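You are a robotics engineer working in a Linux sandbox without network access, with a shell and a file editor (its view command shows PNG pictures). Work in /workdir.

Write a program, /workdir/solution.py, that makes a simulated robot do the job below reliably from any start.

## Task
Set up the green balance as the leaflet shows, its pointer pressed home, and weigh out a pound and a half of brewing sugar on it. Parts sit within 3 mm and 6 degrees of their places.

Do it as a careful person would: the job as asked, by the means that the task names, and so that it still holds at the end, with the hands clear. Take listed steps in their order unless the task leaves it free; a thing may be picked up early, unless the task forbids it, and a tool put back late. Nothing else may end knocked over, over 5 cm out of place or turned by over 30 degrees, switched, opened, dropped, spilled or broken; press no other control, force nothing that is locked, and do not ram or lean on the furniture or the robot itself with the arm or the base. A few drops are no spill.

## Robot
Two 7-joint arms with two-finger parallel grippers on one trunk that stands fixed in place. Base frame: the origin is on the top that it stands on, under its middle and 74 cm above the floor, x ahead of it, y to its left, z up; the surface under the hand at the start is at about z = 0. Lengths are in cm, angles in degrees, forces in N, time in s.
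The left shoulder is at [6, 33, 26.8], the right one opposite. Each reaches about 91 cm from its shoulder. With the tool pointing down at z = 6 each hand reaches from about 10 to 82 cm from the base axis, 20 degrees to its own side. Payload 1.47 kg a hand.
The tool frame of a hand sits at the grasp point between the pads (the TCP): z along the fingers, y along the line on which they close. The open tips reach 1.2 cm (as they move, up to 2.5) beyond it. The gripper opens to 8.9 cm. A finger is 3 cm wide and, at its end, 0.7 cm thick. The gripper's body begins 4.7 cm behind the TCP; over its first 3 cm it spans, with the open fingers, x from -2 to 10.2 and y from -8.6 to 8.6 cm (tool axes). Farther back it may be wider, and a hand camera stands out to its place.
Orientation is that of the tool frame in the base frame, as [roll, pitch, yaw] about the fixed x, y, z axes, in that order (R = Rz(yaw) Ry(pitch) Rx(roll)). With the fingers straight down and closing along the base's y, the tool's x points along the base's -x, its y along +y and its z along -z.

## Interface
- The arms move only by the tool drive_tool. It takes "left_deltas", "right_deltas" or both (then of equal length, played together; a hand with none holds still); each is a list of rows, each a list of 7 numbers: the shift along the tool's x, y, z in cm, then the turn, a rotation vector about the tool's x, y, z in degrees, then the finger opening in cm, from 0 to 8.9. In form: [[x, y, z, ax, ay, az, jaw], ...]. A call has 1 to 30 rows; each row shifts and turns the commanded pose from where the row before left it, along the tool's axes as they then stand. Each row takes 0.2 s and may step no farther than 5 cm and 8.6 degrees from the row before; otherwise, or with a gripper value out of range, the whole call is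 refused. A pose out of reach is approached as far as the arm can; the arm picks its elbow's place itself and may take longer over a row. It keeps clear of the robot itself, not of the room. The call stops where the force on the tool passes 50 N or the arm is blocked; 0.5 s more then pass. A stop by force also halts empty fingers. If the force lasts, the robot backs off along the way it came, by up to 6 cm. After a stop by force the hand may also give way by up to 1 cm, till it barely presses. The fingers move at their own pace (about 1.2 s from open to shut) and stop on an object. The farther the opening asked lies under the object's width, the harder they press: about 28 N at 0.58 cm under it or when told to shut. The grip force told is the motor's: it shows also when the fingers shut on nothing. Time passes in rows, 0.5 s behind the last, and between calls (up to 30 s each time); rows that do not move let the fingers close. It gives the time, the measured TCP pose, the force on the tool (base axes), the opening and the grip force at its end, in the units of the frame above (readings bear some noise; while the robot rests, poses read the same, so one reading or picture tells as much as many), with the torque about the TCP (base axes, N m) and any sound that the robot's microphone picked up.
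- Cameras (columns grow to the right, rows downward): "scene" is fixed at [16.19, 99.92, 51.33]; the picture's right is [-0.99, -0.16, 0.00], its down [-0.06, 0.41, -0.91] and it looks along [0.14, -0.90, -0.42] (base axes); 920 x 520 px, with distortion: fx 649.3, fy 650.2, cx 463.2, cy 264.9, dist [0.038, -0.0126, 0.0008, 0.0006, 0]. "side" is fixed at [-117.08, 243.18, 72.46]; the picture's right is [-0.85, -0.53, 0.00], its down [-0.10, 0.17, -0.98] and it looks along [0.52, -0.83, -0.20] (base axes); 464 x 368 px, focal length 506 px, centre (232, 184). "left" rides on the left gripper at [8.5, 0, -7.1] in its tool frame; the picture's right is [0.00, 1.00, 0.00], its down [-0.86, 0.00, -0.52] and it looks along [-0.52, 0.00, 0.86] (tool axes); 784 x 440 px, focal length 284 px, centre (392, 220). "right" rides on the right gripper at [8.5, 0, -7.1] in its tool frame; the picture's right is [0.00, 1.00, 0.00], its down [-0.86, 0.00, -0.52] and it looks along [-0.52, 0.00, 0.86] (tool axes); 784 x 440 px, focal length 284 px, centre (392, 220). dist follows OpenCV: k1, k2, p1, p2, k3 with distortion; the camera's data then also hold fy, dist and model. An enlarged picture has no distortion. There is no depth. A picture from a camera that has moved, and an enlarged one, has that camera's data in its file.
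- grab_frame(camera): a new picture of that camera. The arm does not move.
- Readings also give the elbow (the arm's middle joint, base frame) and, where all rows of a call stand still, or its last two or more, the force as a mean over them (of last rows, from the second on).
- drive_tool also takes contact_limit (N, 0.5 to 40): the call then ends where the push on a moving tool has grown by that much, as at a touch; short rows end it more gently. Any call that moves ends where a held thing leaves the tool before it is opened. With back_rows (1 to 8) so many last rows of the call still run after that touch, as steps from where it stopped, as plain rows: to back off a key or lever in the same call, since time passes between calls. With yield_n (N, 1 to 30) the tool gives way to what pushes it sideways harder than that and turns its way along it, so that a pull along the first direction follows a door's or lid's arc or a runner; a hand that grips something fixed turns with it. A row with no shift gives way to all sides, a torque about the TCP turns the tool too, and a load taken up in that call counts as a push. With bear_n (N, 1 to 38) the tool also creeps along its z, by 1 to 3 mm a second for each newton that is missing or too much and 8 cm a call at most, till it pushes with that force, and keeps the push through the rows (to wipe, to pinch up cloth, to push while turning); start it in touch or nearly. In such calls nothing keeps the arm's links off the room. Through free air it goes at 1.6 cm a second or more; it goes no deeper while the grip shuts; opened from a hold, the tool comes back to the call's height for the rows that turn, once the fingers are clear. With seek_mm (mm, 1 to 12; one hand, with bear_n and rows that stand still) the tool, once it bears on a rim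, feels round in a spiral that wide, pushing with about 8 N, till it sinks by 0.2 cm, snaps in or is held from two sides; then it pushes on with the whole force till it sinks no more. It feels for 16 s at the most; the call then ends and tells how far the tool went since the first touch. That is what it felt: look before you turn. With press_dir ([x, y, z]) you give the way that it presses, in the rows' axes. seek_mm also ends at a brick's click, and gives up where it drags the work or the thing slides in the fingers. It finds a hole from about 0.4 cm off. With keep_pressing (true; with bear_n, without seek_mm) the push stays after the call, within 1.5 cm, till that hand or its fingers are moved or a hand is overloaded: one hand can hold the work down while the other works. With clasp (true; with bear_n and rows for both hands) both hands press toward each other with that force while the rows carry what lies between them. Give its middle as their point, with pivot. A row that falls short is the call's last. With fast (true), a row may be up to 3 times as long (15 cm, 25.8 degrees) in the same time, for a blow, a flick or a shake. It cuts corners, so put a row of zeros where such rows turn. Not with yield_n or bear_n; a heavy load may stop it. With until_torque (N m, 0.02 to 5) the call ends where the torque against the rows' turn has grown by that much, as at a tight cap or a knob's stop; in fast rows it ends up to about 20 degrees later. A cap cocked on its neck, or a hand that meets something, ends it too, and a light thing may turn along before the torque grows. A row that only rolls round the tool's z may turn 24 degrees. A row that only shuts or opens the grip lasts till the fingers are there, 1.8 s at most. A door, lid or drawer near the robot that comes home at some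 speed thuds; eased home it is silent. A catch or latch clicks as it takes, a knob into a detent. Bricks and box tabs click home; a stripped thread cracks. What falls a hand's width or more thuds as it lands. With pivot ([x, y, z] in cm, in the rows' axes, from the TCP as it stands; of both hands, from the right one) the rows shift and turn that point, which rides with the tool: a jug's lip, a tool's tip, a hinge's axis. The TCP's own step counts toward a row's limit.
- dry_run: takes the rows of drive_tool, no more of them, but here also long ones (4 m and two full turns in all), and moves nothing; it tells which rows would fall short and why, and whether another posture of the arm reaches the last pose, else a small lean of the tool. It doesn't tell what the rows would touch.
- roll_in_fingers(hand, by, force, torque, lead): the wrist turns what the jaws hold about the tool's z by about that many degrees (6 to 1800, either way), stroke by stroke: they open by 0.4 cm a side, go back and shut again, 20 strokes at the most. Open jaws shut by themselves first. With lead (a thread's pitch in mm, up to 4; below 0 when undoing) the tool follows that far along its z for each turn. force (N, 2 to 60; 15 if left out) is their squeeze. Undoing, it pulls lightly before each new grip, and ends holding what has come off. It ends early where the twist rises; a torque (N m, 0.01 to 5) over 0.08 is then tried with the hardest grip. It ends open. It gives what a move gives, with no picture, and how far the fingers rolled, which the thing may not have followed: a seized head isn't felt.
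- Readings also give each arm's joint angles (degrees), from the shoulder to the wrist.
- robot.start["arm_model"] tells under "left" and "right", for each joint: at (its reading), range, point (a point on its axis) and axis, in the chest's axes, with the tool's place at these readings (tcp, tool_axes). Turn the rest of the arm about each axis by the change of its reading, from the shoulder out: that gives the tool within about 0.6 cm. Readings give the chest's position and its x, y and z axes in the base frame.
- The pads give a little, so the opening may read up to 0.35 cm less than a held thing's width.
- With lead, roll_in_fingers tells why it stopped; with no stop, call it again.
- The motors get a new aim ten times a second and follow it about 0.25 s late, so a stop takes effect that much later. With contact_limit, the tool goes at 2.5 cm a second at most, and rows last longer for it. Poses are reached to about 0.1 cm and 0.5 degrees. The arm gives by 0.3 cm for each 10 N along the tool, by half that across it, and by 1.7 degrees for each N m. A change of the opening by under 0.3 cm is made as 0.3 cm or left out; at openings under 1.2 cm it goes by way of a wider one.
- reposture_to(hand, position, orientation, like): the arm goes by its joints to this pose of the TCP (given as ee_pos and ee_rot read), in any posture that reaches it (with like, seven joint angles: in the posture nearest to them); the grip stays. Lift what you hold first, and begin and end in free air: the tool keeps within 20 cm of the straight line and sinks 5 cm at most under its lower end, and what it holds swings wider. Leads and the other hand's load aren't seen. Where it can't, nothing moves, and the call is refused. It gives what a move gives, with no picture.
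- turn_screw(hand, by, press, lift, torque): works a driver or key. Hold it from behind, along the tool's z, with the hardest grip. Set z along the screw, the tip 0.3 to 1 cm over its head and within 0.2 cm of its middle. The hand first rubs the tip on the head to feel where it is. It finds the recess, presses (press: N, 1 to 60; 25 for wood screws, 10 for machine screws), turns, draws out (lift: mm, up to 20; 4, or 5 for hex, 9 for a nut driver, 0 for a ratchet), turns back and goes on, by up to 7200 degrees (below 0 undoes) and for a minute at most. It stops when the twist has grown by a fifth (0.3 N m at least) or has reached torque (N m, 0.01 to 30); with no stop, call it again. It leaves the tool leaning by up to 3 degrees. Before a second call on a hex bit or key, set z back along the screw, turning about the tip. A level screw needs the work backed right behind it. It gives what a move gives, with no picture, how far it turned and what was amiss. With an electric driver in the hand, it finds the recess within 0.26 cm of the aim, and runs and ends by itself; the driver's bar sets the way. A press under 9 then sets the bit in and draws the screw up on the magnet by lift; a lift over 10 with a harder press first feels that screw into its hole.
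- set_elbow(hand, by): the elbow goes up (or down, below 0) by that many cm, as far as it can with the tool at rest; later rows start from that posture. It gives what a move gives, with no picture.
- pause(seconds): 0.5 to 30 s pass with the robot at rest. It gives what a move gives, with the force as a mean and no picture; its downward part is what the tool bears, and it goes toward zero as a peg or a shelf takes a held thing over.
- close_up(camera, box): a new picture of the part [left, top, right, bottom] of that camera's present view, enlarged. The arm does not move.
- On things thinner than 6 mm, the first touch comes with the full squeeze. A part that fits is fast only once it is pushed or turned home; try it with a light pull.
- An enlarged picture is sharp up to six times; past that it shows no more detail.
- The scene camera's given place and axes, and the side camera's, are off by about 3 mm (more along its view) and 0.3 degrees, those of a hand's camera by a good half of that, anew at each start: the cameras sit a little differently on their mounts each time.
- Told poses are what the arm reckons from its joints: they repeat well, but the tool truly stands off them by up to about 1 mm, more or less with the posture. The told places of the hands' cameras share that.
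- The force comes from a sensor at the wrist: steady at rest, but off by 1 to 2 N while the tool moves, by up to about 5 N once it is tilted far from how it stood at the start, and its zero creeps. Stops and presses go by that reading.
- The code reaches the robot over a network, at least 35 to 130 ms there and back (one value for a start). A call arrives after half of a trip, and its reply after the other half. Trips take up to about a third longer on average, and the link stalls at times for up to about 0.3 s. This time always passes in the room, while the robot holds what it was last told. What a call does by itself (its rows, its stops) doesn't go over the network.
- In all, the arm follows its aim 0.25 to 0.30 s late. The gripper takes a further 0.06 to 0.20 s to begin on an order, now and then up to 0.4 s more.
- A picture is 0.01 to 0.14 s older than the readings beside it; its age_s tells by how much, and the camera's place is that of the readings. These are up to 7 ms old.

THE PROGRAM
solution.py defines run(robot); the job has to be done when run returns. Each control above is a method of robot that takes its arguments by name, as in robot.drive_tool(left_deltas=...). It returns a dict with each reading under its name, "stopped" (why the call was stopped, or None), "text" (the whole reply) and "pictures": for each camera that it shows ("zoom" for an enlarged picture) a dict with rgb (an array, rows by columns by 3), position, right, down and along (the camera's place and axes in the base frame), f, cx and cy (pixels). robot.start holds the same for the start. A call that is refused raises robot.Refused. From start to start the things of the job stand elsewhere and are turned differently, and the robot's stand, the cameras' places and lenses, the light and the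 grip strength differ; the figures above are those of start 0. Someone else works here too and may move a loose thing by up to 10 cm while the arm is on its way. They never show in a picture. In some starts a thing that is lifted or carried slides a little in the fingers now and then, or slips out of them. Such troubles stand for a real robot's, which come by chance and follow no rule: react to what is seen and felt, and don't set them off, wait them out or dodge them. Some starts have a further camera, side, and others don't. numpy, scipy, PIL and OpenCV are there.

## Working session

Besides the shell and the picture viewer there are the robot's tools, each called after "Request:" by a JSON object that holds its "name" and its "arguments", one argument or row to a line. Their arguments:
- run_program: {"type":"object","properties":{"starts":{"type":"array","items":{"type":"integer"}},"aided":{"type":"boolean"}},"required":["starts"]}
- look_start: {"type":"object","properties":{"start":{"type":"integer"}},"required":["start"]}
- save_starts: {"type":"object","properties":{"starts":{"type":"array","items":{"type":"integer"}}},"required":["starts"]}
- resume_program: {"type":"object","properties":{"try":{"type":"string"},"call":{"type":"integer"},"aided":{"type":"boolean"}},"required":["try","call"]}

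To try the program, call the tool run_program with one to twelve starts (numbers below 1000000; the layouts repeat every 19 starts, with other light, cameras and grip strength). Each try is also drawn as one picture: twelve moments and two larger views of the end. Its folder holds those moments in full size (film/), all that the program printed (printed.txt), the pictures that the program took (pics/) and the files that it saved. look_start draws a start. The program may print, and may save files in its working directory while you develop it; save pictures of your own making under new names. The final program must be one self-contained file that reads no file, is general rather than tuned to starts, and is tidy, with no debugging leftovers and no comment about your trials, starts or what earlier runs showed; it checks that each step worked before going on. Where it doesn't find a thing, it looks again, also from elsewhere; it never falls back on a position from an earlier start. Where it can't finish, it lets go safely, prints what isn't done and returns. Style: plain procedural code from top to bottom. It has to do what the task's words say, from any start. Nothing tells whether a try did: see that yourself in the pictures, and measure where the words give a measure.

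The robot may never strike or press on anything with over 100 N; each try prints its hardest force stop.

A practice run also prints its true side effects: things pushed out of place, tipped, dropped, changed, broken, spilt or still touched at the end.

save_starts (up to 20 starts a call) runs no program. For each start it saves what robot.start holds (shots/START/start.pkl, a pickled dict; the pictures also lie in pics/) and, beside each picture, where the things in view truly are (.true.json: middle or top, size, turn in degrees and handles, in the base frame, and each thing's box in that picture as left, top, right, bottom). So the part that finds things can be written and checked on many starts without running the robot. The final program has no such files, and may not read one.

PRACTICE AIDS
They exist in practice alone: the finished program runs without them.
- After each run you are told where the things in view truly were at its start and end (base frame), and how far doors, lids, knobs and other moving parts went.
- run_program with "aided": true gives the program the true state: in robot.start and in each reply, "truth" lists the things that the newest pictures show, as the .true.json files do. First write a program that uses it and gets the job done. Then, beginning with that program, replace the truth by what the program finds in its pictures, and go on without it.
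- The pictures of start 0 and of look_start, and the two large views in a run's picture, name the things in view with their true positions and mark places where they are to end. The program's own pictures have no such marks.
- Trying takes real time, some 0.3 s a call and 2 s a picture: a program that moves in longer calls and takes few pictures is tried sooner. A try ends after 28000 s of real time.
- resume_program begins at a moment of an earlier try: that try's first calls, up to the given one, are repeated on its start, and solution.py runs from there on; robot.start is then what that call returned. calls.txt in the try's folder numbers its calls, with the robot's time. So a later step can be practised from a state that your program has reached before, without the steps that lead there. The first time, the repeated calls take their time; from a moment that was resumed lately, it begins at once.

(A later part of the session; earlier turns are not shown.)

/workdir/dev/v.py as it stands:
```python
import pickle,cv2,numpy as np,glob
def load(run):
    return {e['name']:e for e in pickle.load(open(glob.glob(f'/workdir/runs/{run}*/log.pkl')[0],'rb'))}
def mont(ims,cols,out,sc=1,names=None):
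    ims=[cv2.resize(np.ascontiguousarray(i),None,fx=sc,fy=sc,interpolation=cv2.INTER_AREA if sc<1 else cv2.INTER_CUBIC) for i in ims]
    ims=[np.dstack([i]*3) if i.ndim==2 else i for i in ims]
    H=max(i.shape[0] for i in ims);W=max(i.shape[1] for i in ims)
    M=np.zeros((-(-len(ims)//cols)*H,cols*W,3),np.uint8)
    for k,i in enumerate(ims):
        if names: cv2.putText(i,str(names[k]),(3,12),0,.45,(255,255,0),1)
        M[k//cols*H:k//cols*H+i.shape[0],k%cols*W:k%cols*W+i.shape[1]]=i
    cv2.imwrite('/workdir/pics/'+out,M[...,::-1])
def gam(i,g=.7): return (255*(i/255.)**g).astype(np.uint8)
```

View /workdir/pics/m1.png

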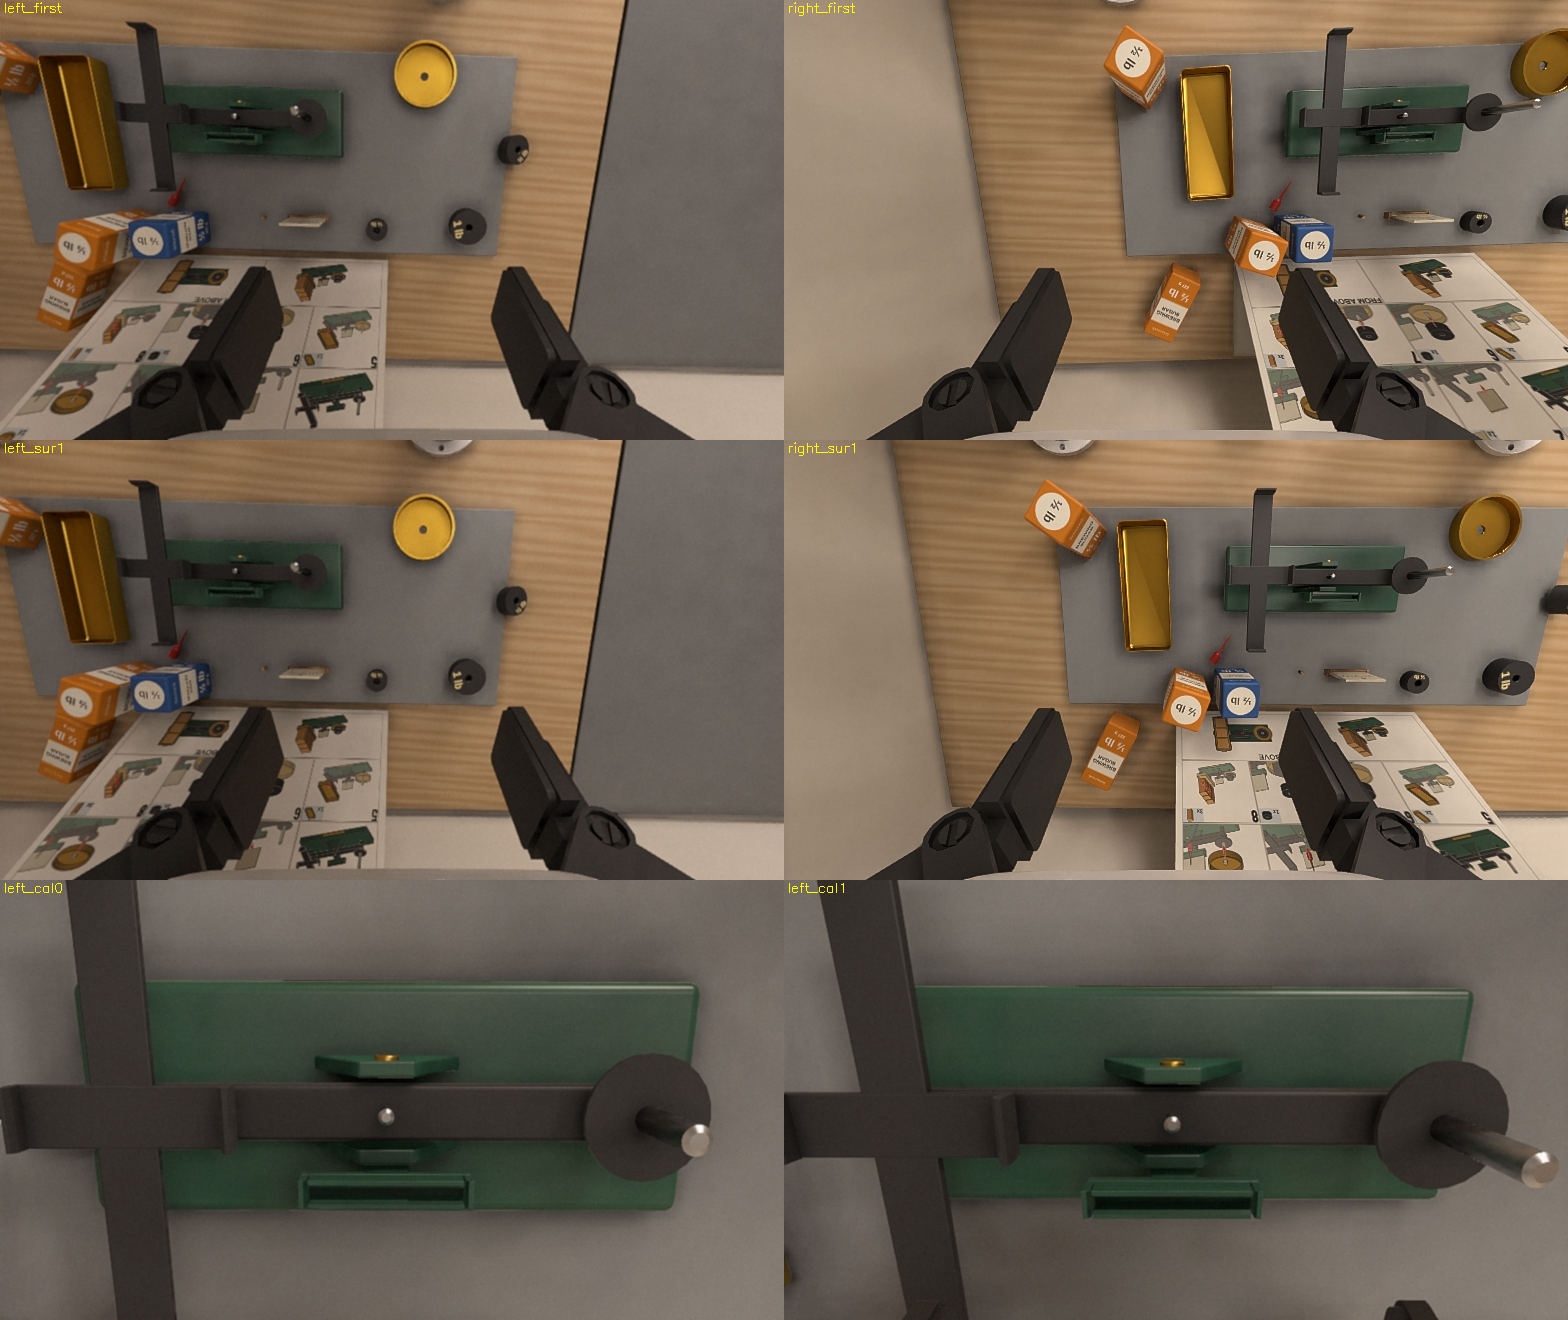

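```bash
cd /workdir && df -h . | tail -1 && ls runs/007_start19 runs/007_start19/pics | head -20 && cat runs/007_start19/pics/$(ls runs/007_start19/pics | grep json | sed -n 9p) | head -c 700; echo; head -5 runs/007_start19/calls.txt | cut -c1-200
cat > dev/col.py <<'E'
import sys;sys.path.insert(0,'dev')
from v import *
import json
np.set_printoptions(precision=2,suppress=True,linewidth=170)
def project(pic,P):
    d=np.asarray(P,float)-pic['position'];z=d@pic['along']
    return np.stack([pic['cx']+pic['f']*(d@pic['right'])/z,pic['cy']+pic['f']*(d@pic['down'])/z],-1)
for st in (19,21,22,24,26,29,31,33,34,35,36,37):
    d=load(f'007_start{st}');tr=json.load(open(f'shots/{st%19}/pics/000_scene.true.json'))['things']
    B=np.array([t for e in d.values() for t in e['truth'] if t['name']=='balance beam'][0]['centre'])*[1,1,0]
    out=[]
    for h in('left','right'):
        for k in('_first','_cal0','_cal1','_cal3','_sur0','_sur2'):
            p=d[h+k]['pic'];g=B+np.array([[x,y,.9] for x in(-8,-7.5,7.5,8) for y in np.arange(-3,10,.5)])
            uv=project(p,g).round().astype(int);ok=(uv[:,0]>=0)&(uv[:,0]<784)&(uv[:,1]>=0)&(uv[:,1]<440);uv=uv[ok]
            m=np.median(p['rgb'][uv[:,1],uv[:,0]],0).astype(int)
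            out.append(str(m) if k=='_first' else str(m[1]))
    print(st,*out)
E
python dev/col.py
```

```text
/dev/vda        252G  2.0G   80G   3% /
runs/007_start19:
calls.txt
film
film.png
log.pkl
pics
printed.txt
solution.py

runs/007_start19/pics:
000_left.json
000_left.png
000_right.json
000_right.png
000_scene.json
000_scene.png
000_side.json
000_side.png
003_left.json
003_left.png
{"position": [34.26, 5.22, 27.92], "right": [0.0003, -1.0, -0.0009], "down": [-0.9361, -0.0006, 0.3517], "along": [-0.3517, 0.0007, -0.9361], "f": 530.7, "cx": 391.1, "cy": 333.2, "age_s": 0.017}
1 1.9 s drive_tool
2 3.7 s drive_tool
3 3.7 s grab_frame
4 3.8 s grab_frame
5 6.0 s drive_tool
19 [90 84 78] 105 103 101 85 85 [116 110 102] 112 105 112 101 99
21 [87 84 77] 108 107 100 89 98 [94 92 86] 112 116 113 103 105
22 [113 109 105] 121 120 116 108 117 [100  97  92] 127 116 121 106 101
24 [107  85  74] 102 110 104 96 95 [100  96  91] 105 103 103 92 89
26 [99 94 91] 118 99 114 86 85 [107 100  95] 113 106 107 91 92
29 [93 88 83] 97 97 110 85 92 [105  96  89] 107 109 106 100 93
31 [90 86 82] 118 116 104 78 93 [102  98  96] 96 90 106 89 90
33 [88 90 88] 96 104 107 85 89 [116 114 111] 109 117 100 114 107
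34 [88 83 78] 100 91 103 89 88 [100  93  87] 100 99 100 92 89
35 [81 79 79] 101 104 112 79 77 [106 100 100] 126 116 121 100 100
36 [89 86 81] 115 117 109 92 95 [109 107 100] 115 109 105 101 113
37 [108 102  97] 120 113 116 91 86 [104 100  95] 111 110 104 94 99
```

```bash
cd /workdir && cat > dev/col2.py <<'E'
import sys;sys.path.insert(0,'dev')
from v import *
import json
def project(pic,P):
    d=np.asarray(P,float)-pic['position'];z=d@pic['along']
    return np.stack([pic['cx']+pic['f']*(d@pic['right'])/z,pic['cy']+pic['f']*(d@pic['down'])/z],-1)
acc={}
for st in (19,21,22,24,26,29,31,33,34,35,36,37):
    d=load(f'007_start{st}')
    B=np.array([t for e in d.values() for t in e['truth'] if t['name']=='balance beam'][0]['centre'])*[1,1,0]
    for h in('left','right'):
        p=d[h+'_first']['pic'];g=B+np.array([[x,y,.9] for x in np.arange(-10,20) for y in np.arange(-38,38)])
        uv=project(p,g).round().astype(int);ok=(uv[:,0]>=0)&(uv[:,0]<784)&(uv[:,1]>=0)&(uv[:,1]<440);uv=uv[ok]
        c=p['rgb'][uv[:,1],uv[:,0]]+1.;wb=np.median(c/c[:,1:2],0)
        for k,e in d.items():
            if not k.startswith(h):continue
            p=e['pic'];im=cv2.GaussianBlur(p['rgb'].astype(np.float32),(0,0),.7)/wb
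            def add(n,P):
                uv=project(p,P).round().astype(int);ok=(uv[:,0]>=0)&(uv[:,0]<784)&(uv[:,1]>=0)&(uv[:,1]<(260 if 'cal' not in k else 440));uv=uv[ok]
                acc.setdefault(n,[]).append(im[uv[:,1],uv[:,0]])
            R=np.random.rand(300,3)
            if 'sur' in k:
                add('wood',B+[-5,-42,0]+R*[20,-15,0]);add('wall',B+[-5,-64,5]+R*[20,0,15]);add('board',g[::8])
            add('green',B+[-4.5,-7,3.3]+R*[2,20,0])
            for t in e['truth']:
                for n in('brewing','brass pan','dish','pointer','granul','pound weight','plate'):
                    if n in t['name'] and t['centre'][2]>0:
                        add(n,t['centre']+(R-.5)*({'plate':[.1,5.6,3.4],'pointer':[.5,.5,.5],'dish':[6,6,1.5],'brass pan':[5,5,2.8],'pound weight':[2.4,2.4,1.5]}.get(n,[3.6,3.6,5 if t['tilt']>45 or n=='granul' else 11.5])))
tiles=[];names=[]
for n,v in acc.items():
    c=np.concatenate(v)+8;u=np.log(c[:,0]/c[:,1]);w=np.log(c[:,1]/c[:,2]);L=c.max(1)-8
    H=np.histogram2d(-w,u,[200,200],[[-3,1],[-2,2]])[0];H2=np.histogram2d(-L,u+w,[200,120],[[-250,0],[-.4,2]])[0]
    T=np.hstack([cv2.applyColorMap((np.log1p(h)/np.log1p(h.max())*255).astype(np.uint8),cv2.COLORMAP_INFERNO)[...,::-1] for h in(H,H2)]).copy()
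    T[::25,:200:2]=90;T[::2,:200:25]=90;T[150,:200]=160;T[:,100]=160;T[::40,200::2]=90;T[::2,220::25]=90;T[:,200]=255;T[:,-1]=255;T[-1]=255
    tiles.append(T);names.append(n)
mont(tiles,3,'m1.png',1.5,names)
E
python dev/col2.py
```

```text
(no output)
```

View /workdir/pics/m1.png

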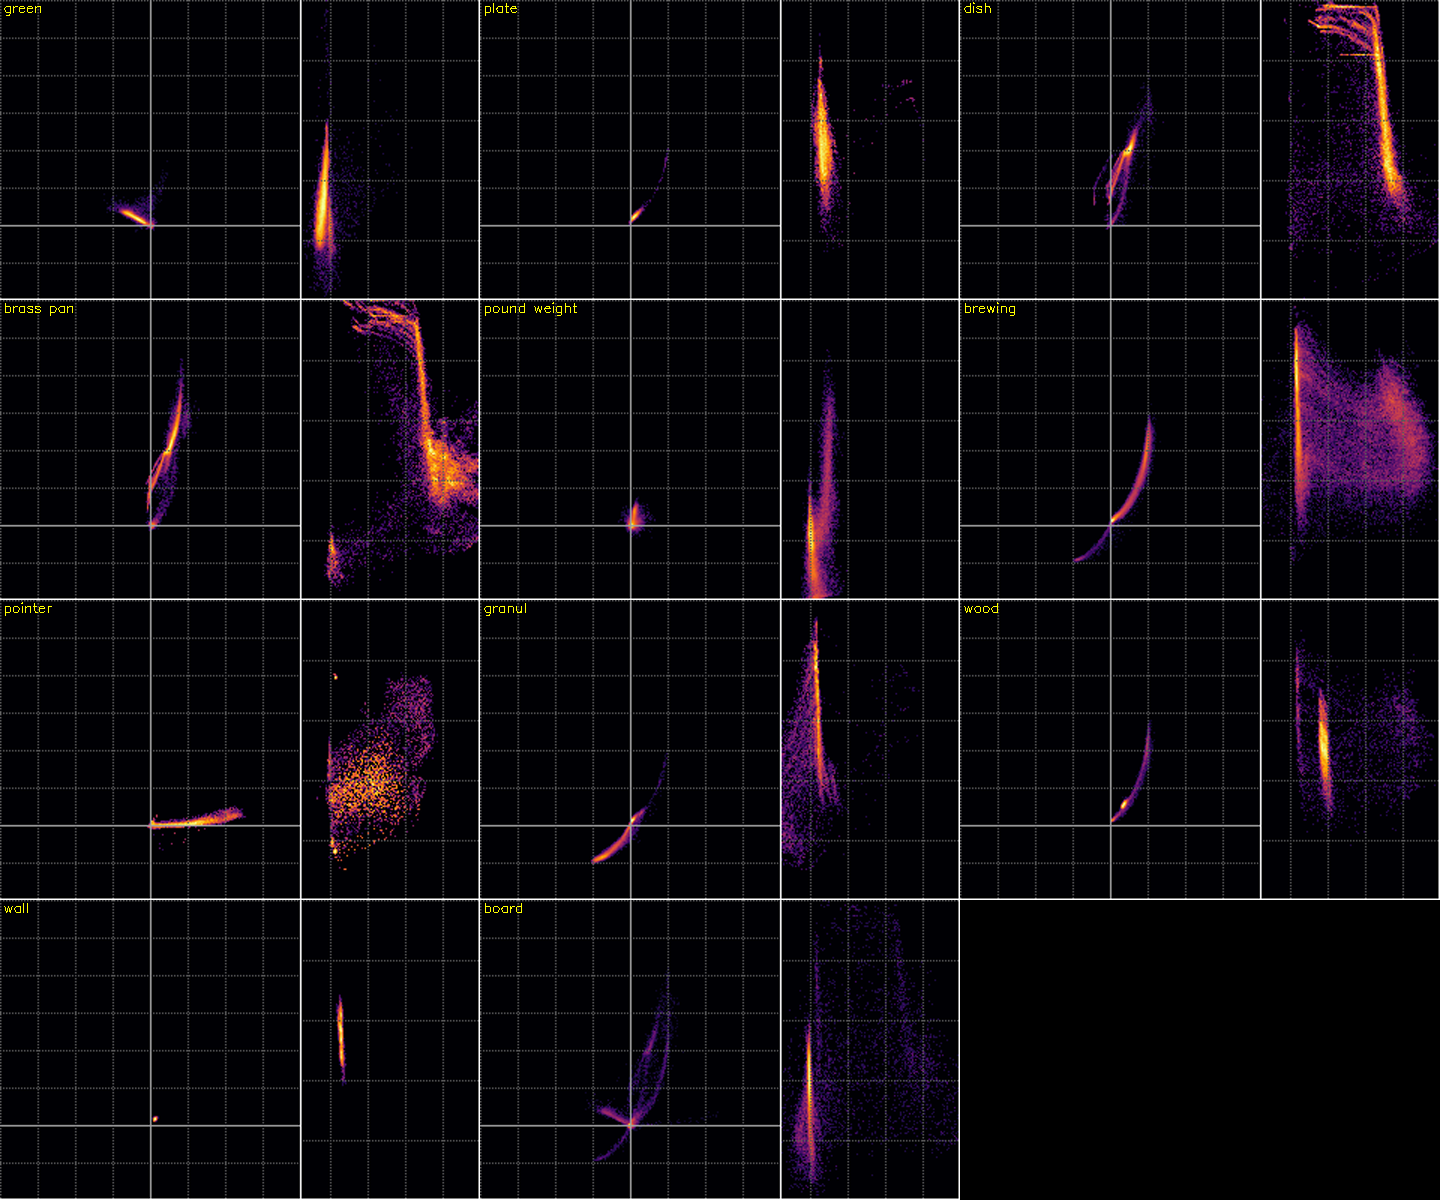

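```bash
cd /workdir && mkdir -p src && cat > src/a_geom.py <<'E'
"""Sets up the green kitchen balance and weighs out a pound and a half of brewing sugar.

Lengths are in cm, angles in degrees and forces in N; a pose is a 4 x 4 matrix. Every thing is a
set of convex solids, which serves both to fit it to pictures and to keep the hands off it.
"""
import heapq
import itertools
from functools import lru_cache
from types import SimpleNamespace

import cv2
import numpy as np
from scipy import ndimage
from scipy.spatial import ConvexHull
from scipy.spatial.transform import Rotation

X, Y, Z = np.eye(3)
inverse = np.linalg.inv
length = np.linalg.norm


# ---------------------------------------------------------------------------------------------
# Poses and shapes
# ---------------------------------------------------------------------------------------------

def unit(vectors):
    return vectors / np.maximum(length(vectors, axis=-1, keepdims=True), 1e-9)


def wrap(angle):
    return (angle + 180) % 360 - 180


def bearing(vector):
    return np.degrees(np.arctan2(vector[1], vector[0]))


def turn(vector):
    return Rotation.from_rotvec(vector, degrees=True).as_matrix()


def turn_of(matrix):
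    return Rotation.from_matrix(matrix).as_rotvec(degrees=True)


def swing(start, end):
    """The shortest turn, as a rotation vector, from one direction to another."""
    axis = np.cross(start, end)
    return unit(axis + 1e-8 * X) * np.degrees(np.arctan2(length(axis), start @ end))


def frame(place=(0, 0, 0), axes=np.eye(3)):
    pose = np.eye(4)
    pose[:3, :3], pose[:3, 3] = axes, place
    return pose


def carried(pose, points):
    return np.asarray(points, float) @ pose[:3, :3].T + pose[:3, 3]


def shifted(pose, shift):
    return frame(shift) @ pose


def turned(pose, vector, pivot):
    axes = turn(vector)
    return frame(pivot - axes @ pivot, axes) @ pose


def apart(first, second):
    """The distance and the angle between two poses."""
    step = inverse(first) @ second
    return length(step[:3, 3]), length(turn_of(step[:3, :3]))


def corners(xs, ys, zs):
    return np.array(list(itertools.product(xs, ys, zs)), float)


def ring(radius, z, count=32):
    angles = np.arange(count) * 2 * np.pi / count
    radius /= np.cos(np.pi / count)
    return np.c_[radius * np.cos(angles), radius * np.sin(angles), np.full(count, z)]


def solid(colour, *point_sets, spacing=0.4):
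    """The convex hull of the points: its planes, and points along its edges with their faces."""
    hull = ConvexHull(np.vstack(point_sets))
    normals = hull.equations[:, :3]
    points, tangents, faces = [], [], []
    for face, (triangle, neighbours) in enumerate(zip(hull.simplices, hull.neighbors)):
        for index, other in enumerate(neighbours):
            if face < other and normals[face] @ normals[other] < 0.9999:
                start, end = hull.points[np.delete(triangle, index)]
                count = int(np.ceil(length(end - start) / spacing))
                points += [start + (end - start) * (k + 0.5) / count for k in range(count)]
                tangents += [(end - start) / count] * count
                faces += [normals[[face, other]]] * count
    planes = np.unique(hull.equations.round(6) + 0.0, axis=0)
    return SimpleNamespace(points=np.array(points), tangents=np.array(tangents),
                           faces=np.array(faces), colours=np.full(len(points), colour),
                           planes=planes, counts=np.array([len(planes)]))


def box(colour, xs, ys, zs, spacing=0.4):
    return solid(colour, corners(xs, ys, zs), spacing=spacing)


def vessel(shape, floor):
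    """An open vessel keeps all its edges, but only its floor is solid."""
    shape.planes[shape.planes[:, 2].argmax(), 3] = -floor
    return shape


def joined(shapes):
    return SimpleNamespace(**{key: np.concatenate([getattr(shape, key) for shape in shapes])
                              for key in vars(shapes[0])})


def placed(shape, pose):
    axes = pose[:3, :3].T
    return SimpleNamespace(points=carried(pose, shape.points), tangents=shape.tangents @ axes,
                           faces=shape.faces @ axes, colours=shape.colours,
                           planes=shape.planes @ inverse(pose), counts=shape.counts)


def per_solid(operation, values, shape):
    return operation.reduceat(values, np.cumsum(shape.counts) - shape.counts)


def distances(points, shape):
    """How far each point lies outside the shape; below zero inside it."""
    heights = shape.planes[:, :3] @ points.T + shape.planes[:, 3:]
    return per_solid(np.maximum, heights, shape).min(axis=0)


def hidden(eye, points, shape):
    """Which points the shape hides from the eye."""
    near = (shape.planes[:, :3] @ eye + shape.planes[:, 3])[:, None]
    far = shape.planes[:, :3] @ points.T + shape.planes[:, 3:]
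    crossing = np.abs(near) / (np.abs(near - far) + 1e-9)
    enters = np.where(near > 0, np.where(far < 0, crossing, np.inf), 0)
    leaves = np.where((near <= 0) & (far > 0), crossing, 1)
    depth = per_solid(np.minimum, leaves, shape) - per_solid(np.maximum, enters, shape)
    return (depth > 0.002).any(axis=0)


E
python - <<'E'
import sys;sys.path.insert(0,'dev')
from v import *
import json
for st in range(19):
    tr={}
    for c in('scene','left','right','side'):
        try:
            for t in json.load(open(f'shots/{st}/pics/000_{c}.true.json'))['things']: tr[t['name']]=t
        except Exception as e: pass
    B=np.array(tr['balance beam']['centre'])*[1,1,0]
    print(st,B[:2],[(n,(np.array(t['centre'])-B).round(1).tolist(),t.get('size'),t.get('yaw'),t.get('tilt')) for n,t in tr.items() if 'leaf' in n or 'wall' in n or 'table' in n])
d=load('003_start11');print(list(d))
n=['v0','v2','v4','plate','w1','cradle']
mont([gam(d[k]['pic']['rgb'],.8) for k in n],2,'m1.png',.9,n)
E
```

```text
0 [30.5  5. ] []
1 [30.5  5. ] [('balance leaflet', [32.4, 1.2, 13.3], [42.0, 19.3, 26.5], -89.0, 0)]
2 [25.5 10. ] [('balance leaflet', [32.0, 0.0, 13.3], [42.0, 19.3, 26.5], -90.0, 0)]
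3 [25.5  0. ] [('balance leaflet', [32.0, 0.0, 13.3], [42.0, 19.3, 26.5], -90.0, 0)]
4 [30.5  5. ] []
5 [30.5  0. ] [('balance leaflet', [32.0, 0.0, 13.3], [42.0, 19.3, 26.5], -90.0, 0)]
6 [30.5 -5. ] []
7 [30.5  5. ] [('balance leaflet', [32.8, 0.9, 13.3], [42.0, 19.3, 26.5], -89.0, 0)]
8 [30.5 -5. ] [('balance leaflet', [32.0, 0.0, 13.3], [42.0, 19.3, 26.5], -90.0, 0)]
9 [25.5 10. ] [('balance leaflet', [32.7, -0.7, 13.3], [42.0, 19.3, 26.5], -89.0, 0)]
10 [25.5  0. ] [('balance leaflet', [32.7, 1.1, 13.3], [42.0, 19.3, 26.5], -90.0, 0)]
11 [30.5  5. ] [('balance leaflet', [32.0, 0.0, 13.3], [42.0, 19.3, 26.5], -90.0, 0)]
12 [30.5 15. ] [('balance leaflet', [32.5, 0.8, 13.3], [42.0, 19.3, 26.5], -90.0, 0)]
13 [30.5 10. ] []
14 [30.5  0. ] []
15 [30.5 10. ] []
16 [30.5  0. ] []
17 [30.5 10. ] []
18 [30.5  5. ] []
['v0', 'v0_pin', 'v0_spike', 'v1', 'v1_pin', 'v1_spike', 'v2', 'v2_pin', 'v2_spike', 'v3', 'v3_pin', 'v3_spike', 'v4', 'v4_pin', 'v4_spike', 'v5', 'v5_pin', 'v5_spike', 'ptr', 'plate', 'w1', 'w2', 'dish', 'pan', 'pan2', 'cradle', 'hand_side', 'hand_side_z', 'hand_front8.9', 'hand_front6', 'hand_front3', 'hand_front0']
```

View /workdir/pics/m1.png

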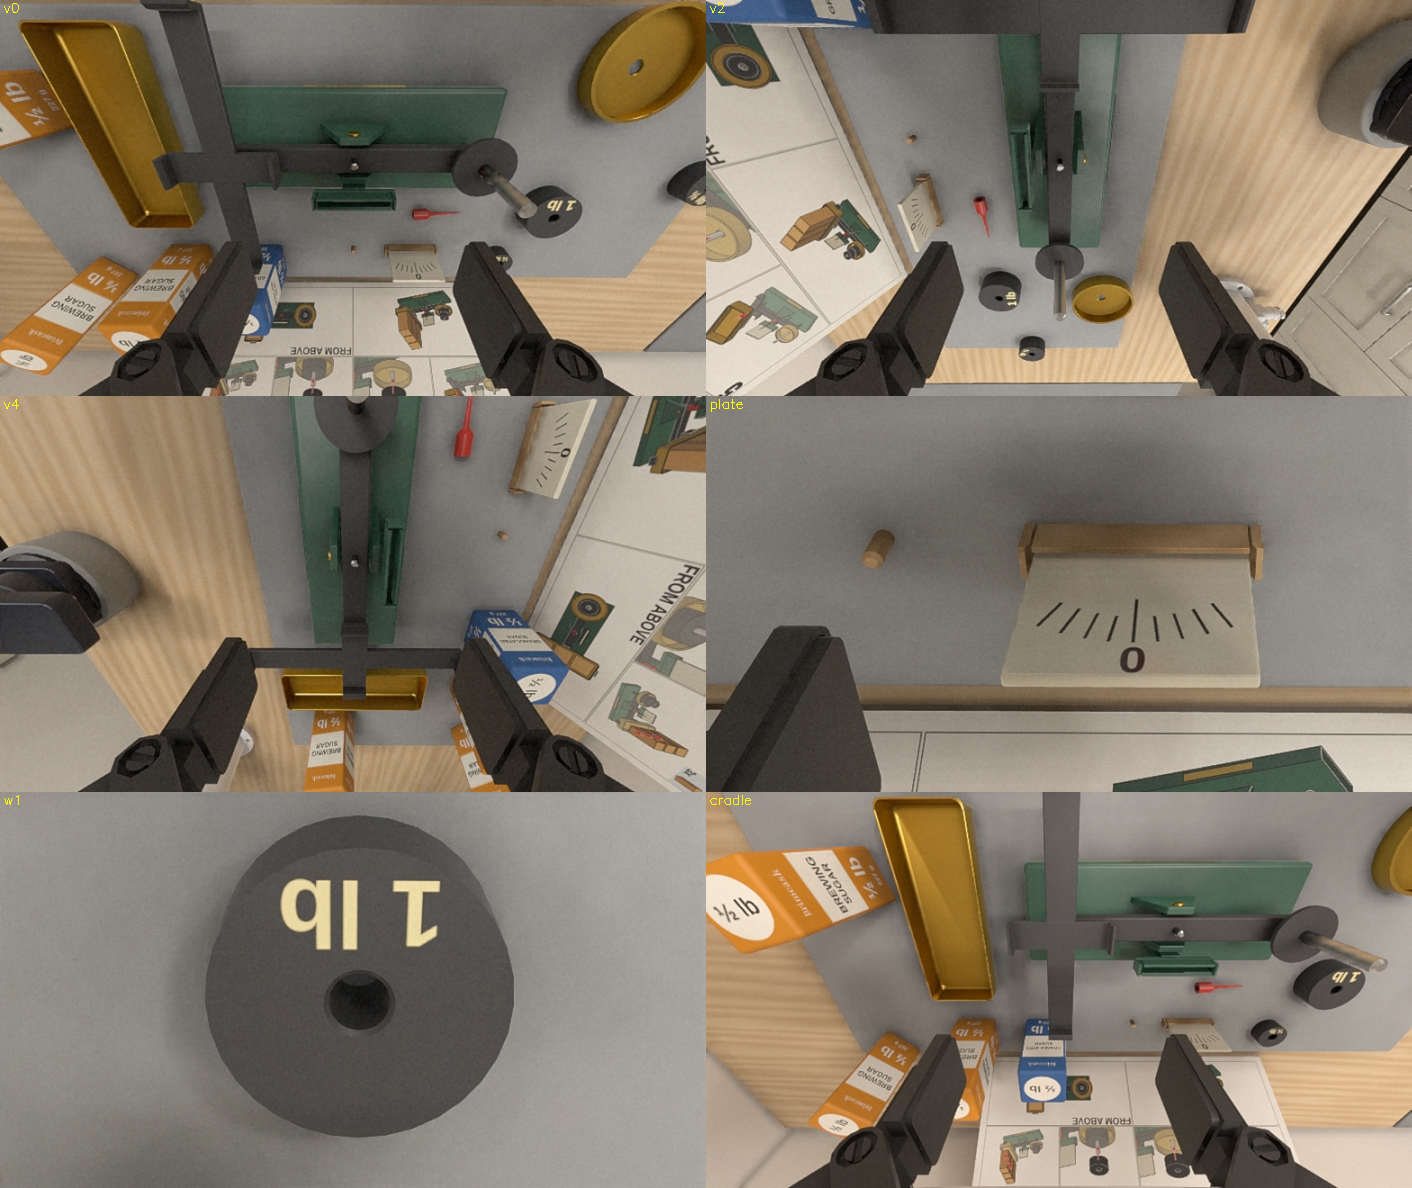

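```bash
cd /workdir && cat > src/b_things.py <<'E'
# ---------------------------------------------------------------------------------------------
# The hand
# ---------------------------------------------------------------------------------------------

SIDES = {"left": 1, "right": -1}
OTHER = {"left": "right", "right": "left"}
SHOULDERS = {hand: np.array([6.0, 33.0 * side, 26.8]) for hand, side in SIDES.items()}
DOWN = np.diag([-1.0, 1.0, -1.0])
OPEN = 8.9
CAMERA = frame([8.5, 0, -7.1], turn(-31.17 * Y) @ turn(90 * Z))
FOCAL, PICTURE = 283.6, np.array([784, 440])


def tip(opening):
    """How far the finger tips reach beyond the TCP."""
    return np.sqrt(5.5 ** 2 - (opening / 2 - 0.9) ** 2) - 2.98


@lru_cache(maxsize=None)
def hand_shape(opening):
    end, inner = tip(opening), opening / 2
    joint_y = np.interp(opening, [0, 3, 6, OPEN], [5.2, 6.6, 7.8, 8.7])
    joint_z = np.interp(opening, [0, 3, 6, OPEN], [-3.7, -4.5, -5.5, -6.8])
    solids = [solid("", corners([-2.5, 2.5], [-5.2, 5.2], [-4.6]),
                    corners([-3.8, 3.8], [-5.2, 5.2], [-15]), spacing=1.5),
              box("", [-5.4, -3], [-2.5, 2.5], [-12, -8.5], 1.5),
              solid("", carried(CAMERA, corners([-1.4, 1.4], [-1.4, 1.4], [-2.9, -0.1])),
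                    corners([3.7], [-1, 1], [-13.5, -11]), spacing=1.5),
              solid("", ring(4.5, -15, 8), ring(4.5, -30, 8), spacing=2)]
    for side in (-1, 1):
        solids += [box("", [-1.5, 1.5], [side * inner, side * (inner + 0.7)], [end - 4.1, end]),
                   box("", [-0.75, 0.75], [side * inner, side * (inner + 1.3)],
                       [end - 4.5, end - 1], 0.8),
                   solid("", corners([-1.3, 1.3], [side * (inner + 0.3), side * (inner + 1.6)],
                                     [end - 3.8]),
                         corners([-0.7, 0.7], [side * joint_y], [joint_z + 0.4, joint_z - 1]),
                         corners([-1.3, 1.3], [side * 1.5], [-6]), spacing=0.8)]
    return joined(solids)


# ---------------------------------------------------------------------------------------------
# The kit. The balance's frame lies on the table under its pivot, with x towards the leaflet and
# y towards the spike; a part's frame lies in the middle of its foot.
# ---------------------------------------------------------------------------------------------

BOARD_TOP = 0.9
BEAM_ARM, BEAM_SWING, PIVOT = 10.0, 4.0, 6.7 * Z
BOARD = box("", [-11, 21], [-40, 40], [-1, BOARD_TOP], 1)
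FRAME = joined([
    box("green", [-4.85, 4.85], [-13.3, 13.3], [BOARD_TOP, 3.3]),
    box("green", [2.25, 3.35], [-3.4, 3.4], [7.95, 9.6]),
    *(solid("green", corners(xs, [-3.2, 3.2], [3.3]), corners(xs, [-1.05, 1.05], [7.6]))
      for xs in ([1.25, 1.9], [-1.25, -1.9])),
    box("", [14.4, 15.6], [4.05, 10.95], [BOARD_TOP, 2.1]),
    box("", [14.7, 15.3], [-0.3, 0.3], [BOARD_TOP, 2.1])])
BEAM = joined([box("dark", [-1.08, 1.08], [-10.5, 10.5], [6.1, 7.3]),
               solid("", ring(0.3, 7.3, 8), ring(0.3, 8.6, 8))])
SPIKE = joined([solid("dark", ring(2.38, 8.4), ring(2.38, 8.9)),
                solid("", ring(0.5, 8.9, 8), ring(0.5, 14.7, 8))])
CRADLE = joined([box("dark", [-10.2, 10.2], [-1.2, 1.2], [8.4, 8.9]),
                 box("dark", [-1.2, 1.2], [-4.2, 4.2], [8.4, 8.9]),
                 *(box("dark", [9.8 * side, 10.2 * side], [-1.2, 1.2], [8.9, 10.2])
                   for side in (-1, 1)),
                 *(box("dark", [-1.2, 1.2], [3.8 * side, 4.2 * side], [8.9, 10.2])
                   for side in (-1, 1))])


def balance_shape(tilt):
    """The balance with its beam level (0), or its spike's side down (1) or up (-1)."""
    arm = turn(-tilt * BEAM_SWING * X) @ (BEAM_ARM * Y)
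    return joined([FRAME, placed(BEAM, turned(frame(), -tilt * BEAM_SWING * X, PIVOT)),
                   placed(SPIKE, frame(arm)), placed(CRADLE, frame(-arm))])


E
cat > src/c_vision.py <<'E'
# ---------------------------------------------------------------------------------------------
# Pictures
# ---------------------------------------------------------------------------------------------

def ramp(values, start, end):
    return np.clip((values - start) / (end - start), 0, 1)


def colour_maps(rgb):
    """For each colour of the kit, how much every pixel of a white-balanced picture has it."""
    red, green, blue = np.log(rgb + 8).transpose(2, 0, 1)
    warm, yellow, light = red - green, green - blue, rgb.max(axis=2)
    golden = ramp(0.14 + 0.22 * yellow - warm, -0.03, 0.03)
    return {"green": ramp(-warm, 0.04, 0.14) * ramp(yellow, -0.06, 0) * ramp(yellow, 0.6, 0.4),
            "red": ramp(warm - 1.5 * np.abs(yellow), 0.1, 0.4),
            "blue": ramp(-yellow, 0.1, 0.25),
            "brass": ramp(yellow - warm, 0.22, 0.45) * golden,
            "orange": ramp(warm, 0.24, 0.36) * ramp(yellow - 0.7 * warm, -0.05, 0.05) * (1 - golden),
            "cream": ramp(warm + yellow, 0.07, 0.15) * ramp(warm, 0.165, 0.125)
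            * ramp(warm, -0.04, 0) * ramp(yellow, 0.5, 0.35) * ramp(light, 50, 70),
            "dark": ramp(light, 100, 50) * ramp(np.hypot(warm, yellow), 0.45, 0.15)}


def view_of(picture, white, mount):
    """A picture with its colours mapped and its camera's pose corrected by the mount's error."""
    told = frame(picture["position"], np.c_[picture["right"], picture["down"], picture["along"]])
    rgb = cv2.GaussianBlur((picture["rgb"] / white).astype(np.float32), (0, 0), 0.7)
    return SimpleNamespace(told=told, pose=told @ mount, focal=picture["f"], rgb=rgb,
                           centre=np.array([picture["cx"], picture["cy"]]) - 0.5,
                           maps=colour_maps(rgb), hands=[])


def pixels(view, points):
    local = (points - view.pose[:3, 3]) @ view.pose[:3, :3]
    return view.centre + view.focal * local[..., :2] / np.maximum(local[..., 2:], 0.01)


def in_frame(view, points):
    where = pixels(view, points)
    return ((where > 2) & (where < PICTURE - 3)).all(axis=-1)


def sampled(view, image, points):
    """The image's values where the points show."""
    where = pixels(view, points).reshape(-1, 2).astype(np.float32)
    rows = np.resize(where, (len(where) // 4096 + 1, min(len(where) + 1, 4096), 2))
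    values = cv2.remap(image, rows, None, cv2.INTER_LINEAR).reshape(-1, *image.shape[2:])
    return values[:len(where)].reshape(*points.shape[:-1], *image.shape[2:])


def visible(view, points, blockers):
    return in_frame(view, points) & ~hidden(view.pose[:3, 3], points,
                                            joined(blockers + view.hands))


def probes(view, shape, blockers, scale):
    """Short lines across the shape's visible edges, and how strongly an edge shows along each."""
    rays = shape.points - view.pose[:3, 3]
    facing = np.einsum("nfk,nk->nf", shape.faces, rays) < 0
    outline = facing[:, 0] != facing[:, 1]
    crease = facing.all(axis=1) & (shape.faces.prod(axis=1).sum(axis=1) < 0.5) & (scale < 0.15)
    chosen = np.flatnonzero((outline | crease) & (shape.colours != ""))
    points, rays = shape.points[chosen], rays[chosen]
    across = np.cross(shape.tangents[chosen], unit(rays))
    normals = unit(across) * np.sign((across * shape.faces[chosen].sum(axis=1)).sum(axis=1))[:, None]
    pixel = max(np.mean(rays @ view.pose[:3, 2]), 1) / view.focal
    scale = max(scale, 0.8 * pixel)
    clear = ~hidden(view.pose[:3, 3], points, shape)
    for side in (-1, 1):
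        clear &= visible(view, points + (side * normals - 2 * unit(rays)) * (0.12 + scale / 2),
                         blockers)
    chosen, points, normals = chosen[clear], points[clear], normals[clear]
    offsets = np.linspace(-3, 3, 31) * scale
    step = max(0.2 * scale, 1.2 * pixel)
    lines = points[:, None] + normals[:, None] * offsets[:, None]
    reach = normals[:, None] * step
    contrast = length(sampled(view, view.rgb, lines + reach)
                      - sampled(view, view.rgb, lines - reach), axis=-1)
    gate = np.zeros_like(contrast)
    for colour in set(shape.colours[chosen]):
        own = shape.colours[chosen] == colour
        inside, outside = (sampled(view, view.maps[colour], lines[own] + side * 1.7 * reach[own])
                           for side in (-1, 1))
        gate[own] = ramp(inside - outside, 0.05, 0.5) * outline[chosen[own], None] + 0.1 * inside
    gate *= in_frame(view, lines + 2 * reach) & in_frame(view, lines - 2 * reach)
    return SimpleNamespace(points=points, normals=normals, offsets=offsets, scale=scale,
                           strengths=gate * (contrast / 14) ** 2, outline=outline[chosen],
                           lengths=length(across[clear], axis=1), noise=np.hypot(0.04, scale / 2))


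def fit(shape, pose, views, blockers, spread, start=0.4, axes=np.eye(3), camera_spread=(0,) * 6):
    """Fits the shape's edges to the views and gives its pose and the share of its outline found.

    The spreads tell how far the pose (along and about the axes) and the views' camera may be off;
    the camera's correction is made in the views themselves.
    """
    spreads = np.r_[spread, camera_spread] * np.tile(np.repeat([1, np.pi / 180], 3), 2)
    total = np.zeros(12)
    scales = [scale for scale in (0.8, 0.6, 0.4, 0.3, 0.2, 0.12, 0.07, 0.05) if scale <= start]
    for scale in scales:
        body = placed(shape, pose)
        pivot = body.points.mean(axis=0)
        lines = [probes(view, body, blockers, scale) for view in views]
        slopes = [np.c_[line.normals @ axes, np.cross(line.points - pivot, line.normals) @ axes,
                        -line.normals @ view.pose[:3, :3],
                        np.cross(view.pose[:3, 3] - line.points, line.normals) @ view.pose[:3, :3]]
                  * spreads for view, line in zip(views, lines)]
        step = np.zeros(12)
        for _ in range(5):
            matrix, vector, found, expected = np.eye(12), -total, 0.0, 1.0
            for line, slope in zip(lines, slopes):
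                misses = (line.offsets - (slope @ step)[:, None]) / line.scale
                pulls = line.strengths * np.exp(-misses ** 2 / 2) + 1e-9
                targets = pulls @ line.offsets / pulls.sum(axis=1)
                errors = targets - slope @ step
                sure = 1 - 1 / (1 + pulls.max(axis=1))
                weights = (sure * line.lengths / line.noise ** 2
                           / (1 + (errors / line.scale) ** 2) ** 2)
                matrix += slope.T @ (slope * weights[:, None])
                vector = vector + slope.T @ (weights * targets)
                found += (sure * (np.abs(errors) < line.scale + 0.05)) @ (line.lengths * line.outline)
                expected += line.lengths @ line.outline
            step = np.linalg.solve(matrix, vector)
        total += step
        step = step * spreads
        pose = shifted(turned(pose, np.degrees(axes @ step[3:6]), pivot), axes @ step[:3])
        for view in views:
            view.pose = view.pose @ frame(step[6:9], turn(np.degrees(step[9:])))
    return pose, found / expected


E
cat > dev/build.py <<'E'
import glob,sys
src=''.join(open(f).read() for f in sorted(glob.glob('/workdir/src/[a-y]_*.py'))).rstrip()+'\n'
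open('/workdir/dev/sol.py','w').write(src)
if len(sys.argv)>1:
    open('/workdir/solution.py','w').write(src+''.join('\n\n'+open(f'/workdir/dev/{n}.py').read() for n in sys.argv[1:] if n!='final'))
E
cat > dev/u.py <<'E'
import sys,os,json,time;sys.path.insert(0,'/workdir/dev')
os.system('python /workdir/dev/build.py')
from v import *
import sol
from sol import *
np.set_printoptions(precision=2,suppress=True,linewidth=170)
STS=(19,21,22,24,26,29,31,33,34,35,36,37)
def toolof(r,h): return frame(r[h+'_ee_pos'],Rotation.from_euler('xyz',r[h+'_ee_rot'],degrees=True).as_matrix())
def mkview(e,white,mount=np.eye(4)):
    v=view_of(e['pic'],white,mount);v.hands=[placed(hand_shape(round(e['read'][h+'_width'],1)),toolof(e['read'],h)) for h in SIDES];return v
def trueB(d): return np.array([t for e in d.values() for t in e['truth'] if t['name']=='balance beam'][0]['centre'])*[1,1,0]
def whiteof(e,B):
    v=view_of(e['pic'],np.ones(3),np.eye(4));g=B+corners(np.arange(-10,20),np.arange(-38,38),[.9]);c=sampled(v,v.rgb,g[in_frame(v,g)])+1;return np.median(c/c[:,1:2],0)
def draw(v,shapes,im=None,col=(255,0,255),blockers=[],up=1):
    if im is None: im=cv2.resize(gam(np.clip(v.rgb,0,255),.8),None,fx=up,fy=up,interpolation=cv2.INTER_CUBIC)
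    for sh in shapes:
        rays=sh.points-v.pose[:3,3];f=np.einsum('nfk,nk->nf',sh.faces,rays)<0
        k=(f[:,0]!=f[:,1])|(f.all(1)&(sh.faces.prod(1).sum(1)<.5));k[k]=~hidden(v.pose[:3,3],sh.points[k],joined([sh]+blockers));k&=in_frame(v,sh.points)
        for a,b in zip(pixels(v,sh.points[k]-sh.tangents[k]*.2),pixels(v,sh.points[k]+sh.tangents[k]*.2)):
            cv2.line(im,tuple((((a+.5)*up-.5)*16).astype(int)),tuple((((b+.5)*up-.5)*16).astype(int)),col,1,cv2.LINE_AA,4)
    return im
E
cat > dev/t_cal.py <<'E'
from u import *
ims=[];out={}
for st in STS:
    d=load(f'007_start{st}');B=trueB(d)
    for h in SIDES:
        w=whiteof(d[h+'_first'],B);vs=[mkview(d[f'{h}_cal{k}'],w) for k in range(4)];t=time.time()
        P,sc=fit(balance_shape(0),frame(B+[.3,-.3,0]),vs,[],[1,1,.0,0,0,3],.6,camera_spread=[.2,.2,.3,.2,.2,.2])
        M=inverse(vs[0].told)@vs[0].pose;out[st,h]=(w,M,P)
        per=[fit(balance_shape(0),P,[v],[],[1,1,1,0,0,3],.2)[0][:3,3]-P[:3,3] for v in vs]
        print(st,h[0],P[:3,3]-B,'%.2f %.2f'%(turn_of(P[:3,:3])[2],sc),M[:3,3],turn_of(M[:3,:3]),'per-view',np.abs(per).max(0),'%.1fs'%(time.time()-t))
        if st==19 and h=='left': ims=[draw(v,[placed(balance_shape(0),P)]) for v in vs]
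mont(ims,2,'m1.png');pickle.dump(out,open('/workdir/dev/cal.pkl','wb'))
E
cd dev && python t_cal.py
```

```text
19 l [ 0.3 -0.3  0. ] 0.00 0.00 [0. 0. 0.] [-0. -0.  0.] per-view [0.34 0.68 0.35] 0.7s
19 r [ 0.26 -0.27  0.  ] -0.32 0.23 [ 0.03  0.03 -0.09] [ 0.06 -0.05 -0.02] per-view [0.22 0.42 0.17] 0.5s
21 l [-0.08 -0.03  0.  ] -0.03 0.63 [ 0.24 -0.09 -0.01] [-0.05  0.16  0.05] per-view [0.02 0.01 0.02] 0.6s
21 r [-0.02  0.08  0.  ] 0.02 0.63 [-0.03  0.16  0.25] [0.01 0.11 0.03] per-view [0.06 0.01 0.06] 0.6s
22 l [-0.03  0.02 -0.  ] 0.14 0.67 [ 0.39 -0.01  0.34] [ 0.17 -0.03 -0.03] per-view [0.03 0.01 0.04] 0.7s
22 r [ 0.24 -0.27 -0.  ] -0.08 0.24 [-0.02  0.04 -0.06] [0.07 0.1  0.04] per-view [0.54 0.36 0.28] 0.7s
24 l [-0.03 -0.14  0.  ] 0.02 0.56 [ 0.17 -0.12 -0.1 ] [0.03 0.07 0.  ] per-view [0.02 0.04 0.01] 0.9s
24 r [-0.07 -0.06  0.  ] -0.08 0.62 [0.15 0.22 0.11] [-0.01 -0.05 -0.02] per-view [0.02 0.01 0.04] 0.8s
26 l [ 0.3 -0.3  0. ] 0.00 0.00 [ 0. -0. -0.] [-0. -0.  0.] per-view [0.54 0.28 0.36] 0.6s
26 r [-0.05  0.01  0.  ] 0.05 0.62 [-0.14  0.13  0.2 ] [0.03 0.01 0.02] per-view [0.03 0.01 0.05] 0.7s
29 l [ 0.02 -0.03  0.  ] 0.02 0.56 [-0.1   0.06 -0.14] [-0.11  0.02  0.01] per-view [0.03 0.03 0.07] 0.8s
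29 r [ 0.3 -0.3 -0. ] 0.00 0.00 [-0.  0. -0.] [-0. -0.  0.] per-view [0.41 0.32 0.33] 0.6s
31 l [-0.09 -0.31  0.  ] 0.10 0.54 [-0.12 -0.12 -0.11] [-0.11 -0.09 -0.07] per-view [0.05 0.02 0.08] 0.7s
31 r [0.02 0.   0.  ] 0.12 0.56 [ 0.16 -0.13  0.14] [ 0.01 -0.05 -0.01] per-view [0.03 0.03 0.07] 0.7s
33 l [ 0.  0. -0.] 0.25 0.54 [ 0.03 -0.12 -0.34] [-0.11  0.01  0.  ] per-view [0.   0.   0.03] 0.5s
33 r [ 0.02  0.06 -0.  ] 0.04 0.62 [ 0.1  -0.16  0.18] [-0.13 -0.23 -0.09] per-view [0.04 0.03 0.06] 0.7s
34 l [-0.    0.04  0.  ] -0.01 0.61 [-0.12 -0.23  0.18] [ 0.04 -0.05 -0.02] per-view [0.04 0.01 0.04] 0.6s
34 r [ 0.02 -0.   -0.  ] 0.08 0.56 [ 0.13 -0.11  0.16] [-0.11  0.04  0.01] per-view [0.02 0.01 0.04] 0.7s
35 l [0.   0.01 0.  ] -0.10 0.56 [ 0.02 -0.18 -0.14] [-0.28 -0.1  -0.04] per-view [0.07 0.01 0.06] 0.7s
35 r [0.04 0.12 0.  ] -0.53 0.59 [0.27 0.11 0.08] [ 0.03 -0.04 -0.03] per-view [0.03 0.03 0.08] 0.7s
36 l [ 0.04 -0.02  0.  ] -0.27 0.64 [ 0.01 -0.05  0.01] [ 0.08 -0.03  0.  ] per-view [0.02 0.02 0.05] 0.9s
36 r [ 0.09 -0.    0.  ] -0.17 0.63 [-0.17 -0.03  0.08] [-0.06  0.1   0.07] per-view [0.03 0.01 0.06] 0.7s
37 l [-0.04  0.06  0.  ] 0.06 0.56 [0.01 0.03 0.33] [ 0.13 -0.07 -0.04] per-view [0.02 0.01 0.05] 0.7s
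37 r [ 0.04  0.11 -0.  ] 0.28 0.64 [ 0.1   0.05 -0.02] [-0.1  -0.06 -0.03] per-view [0.03 0.02 0.06] 0.6s
```

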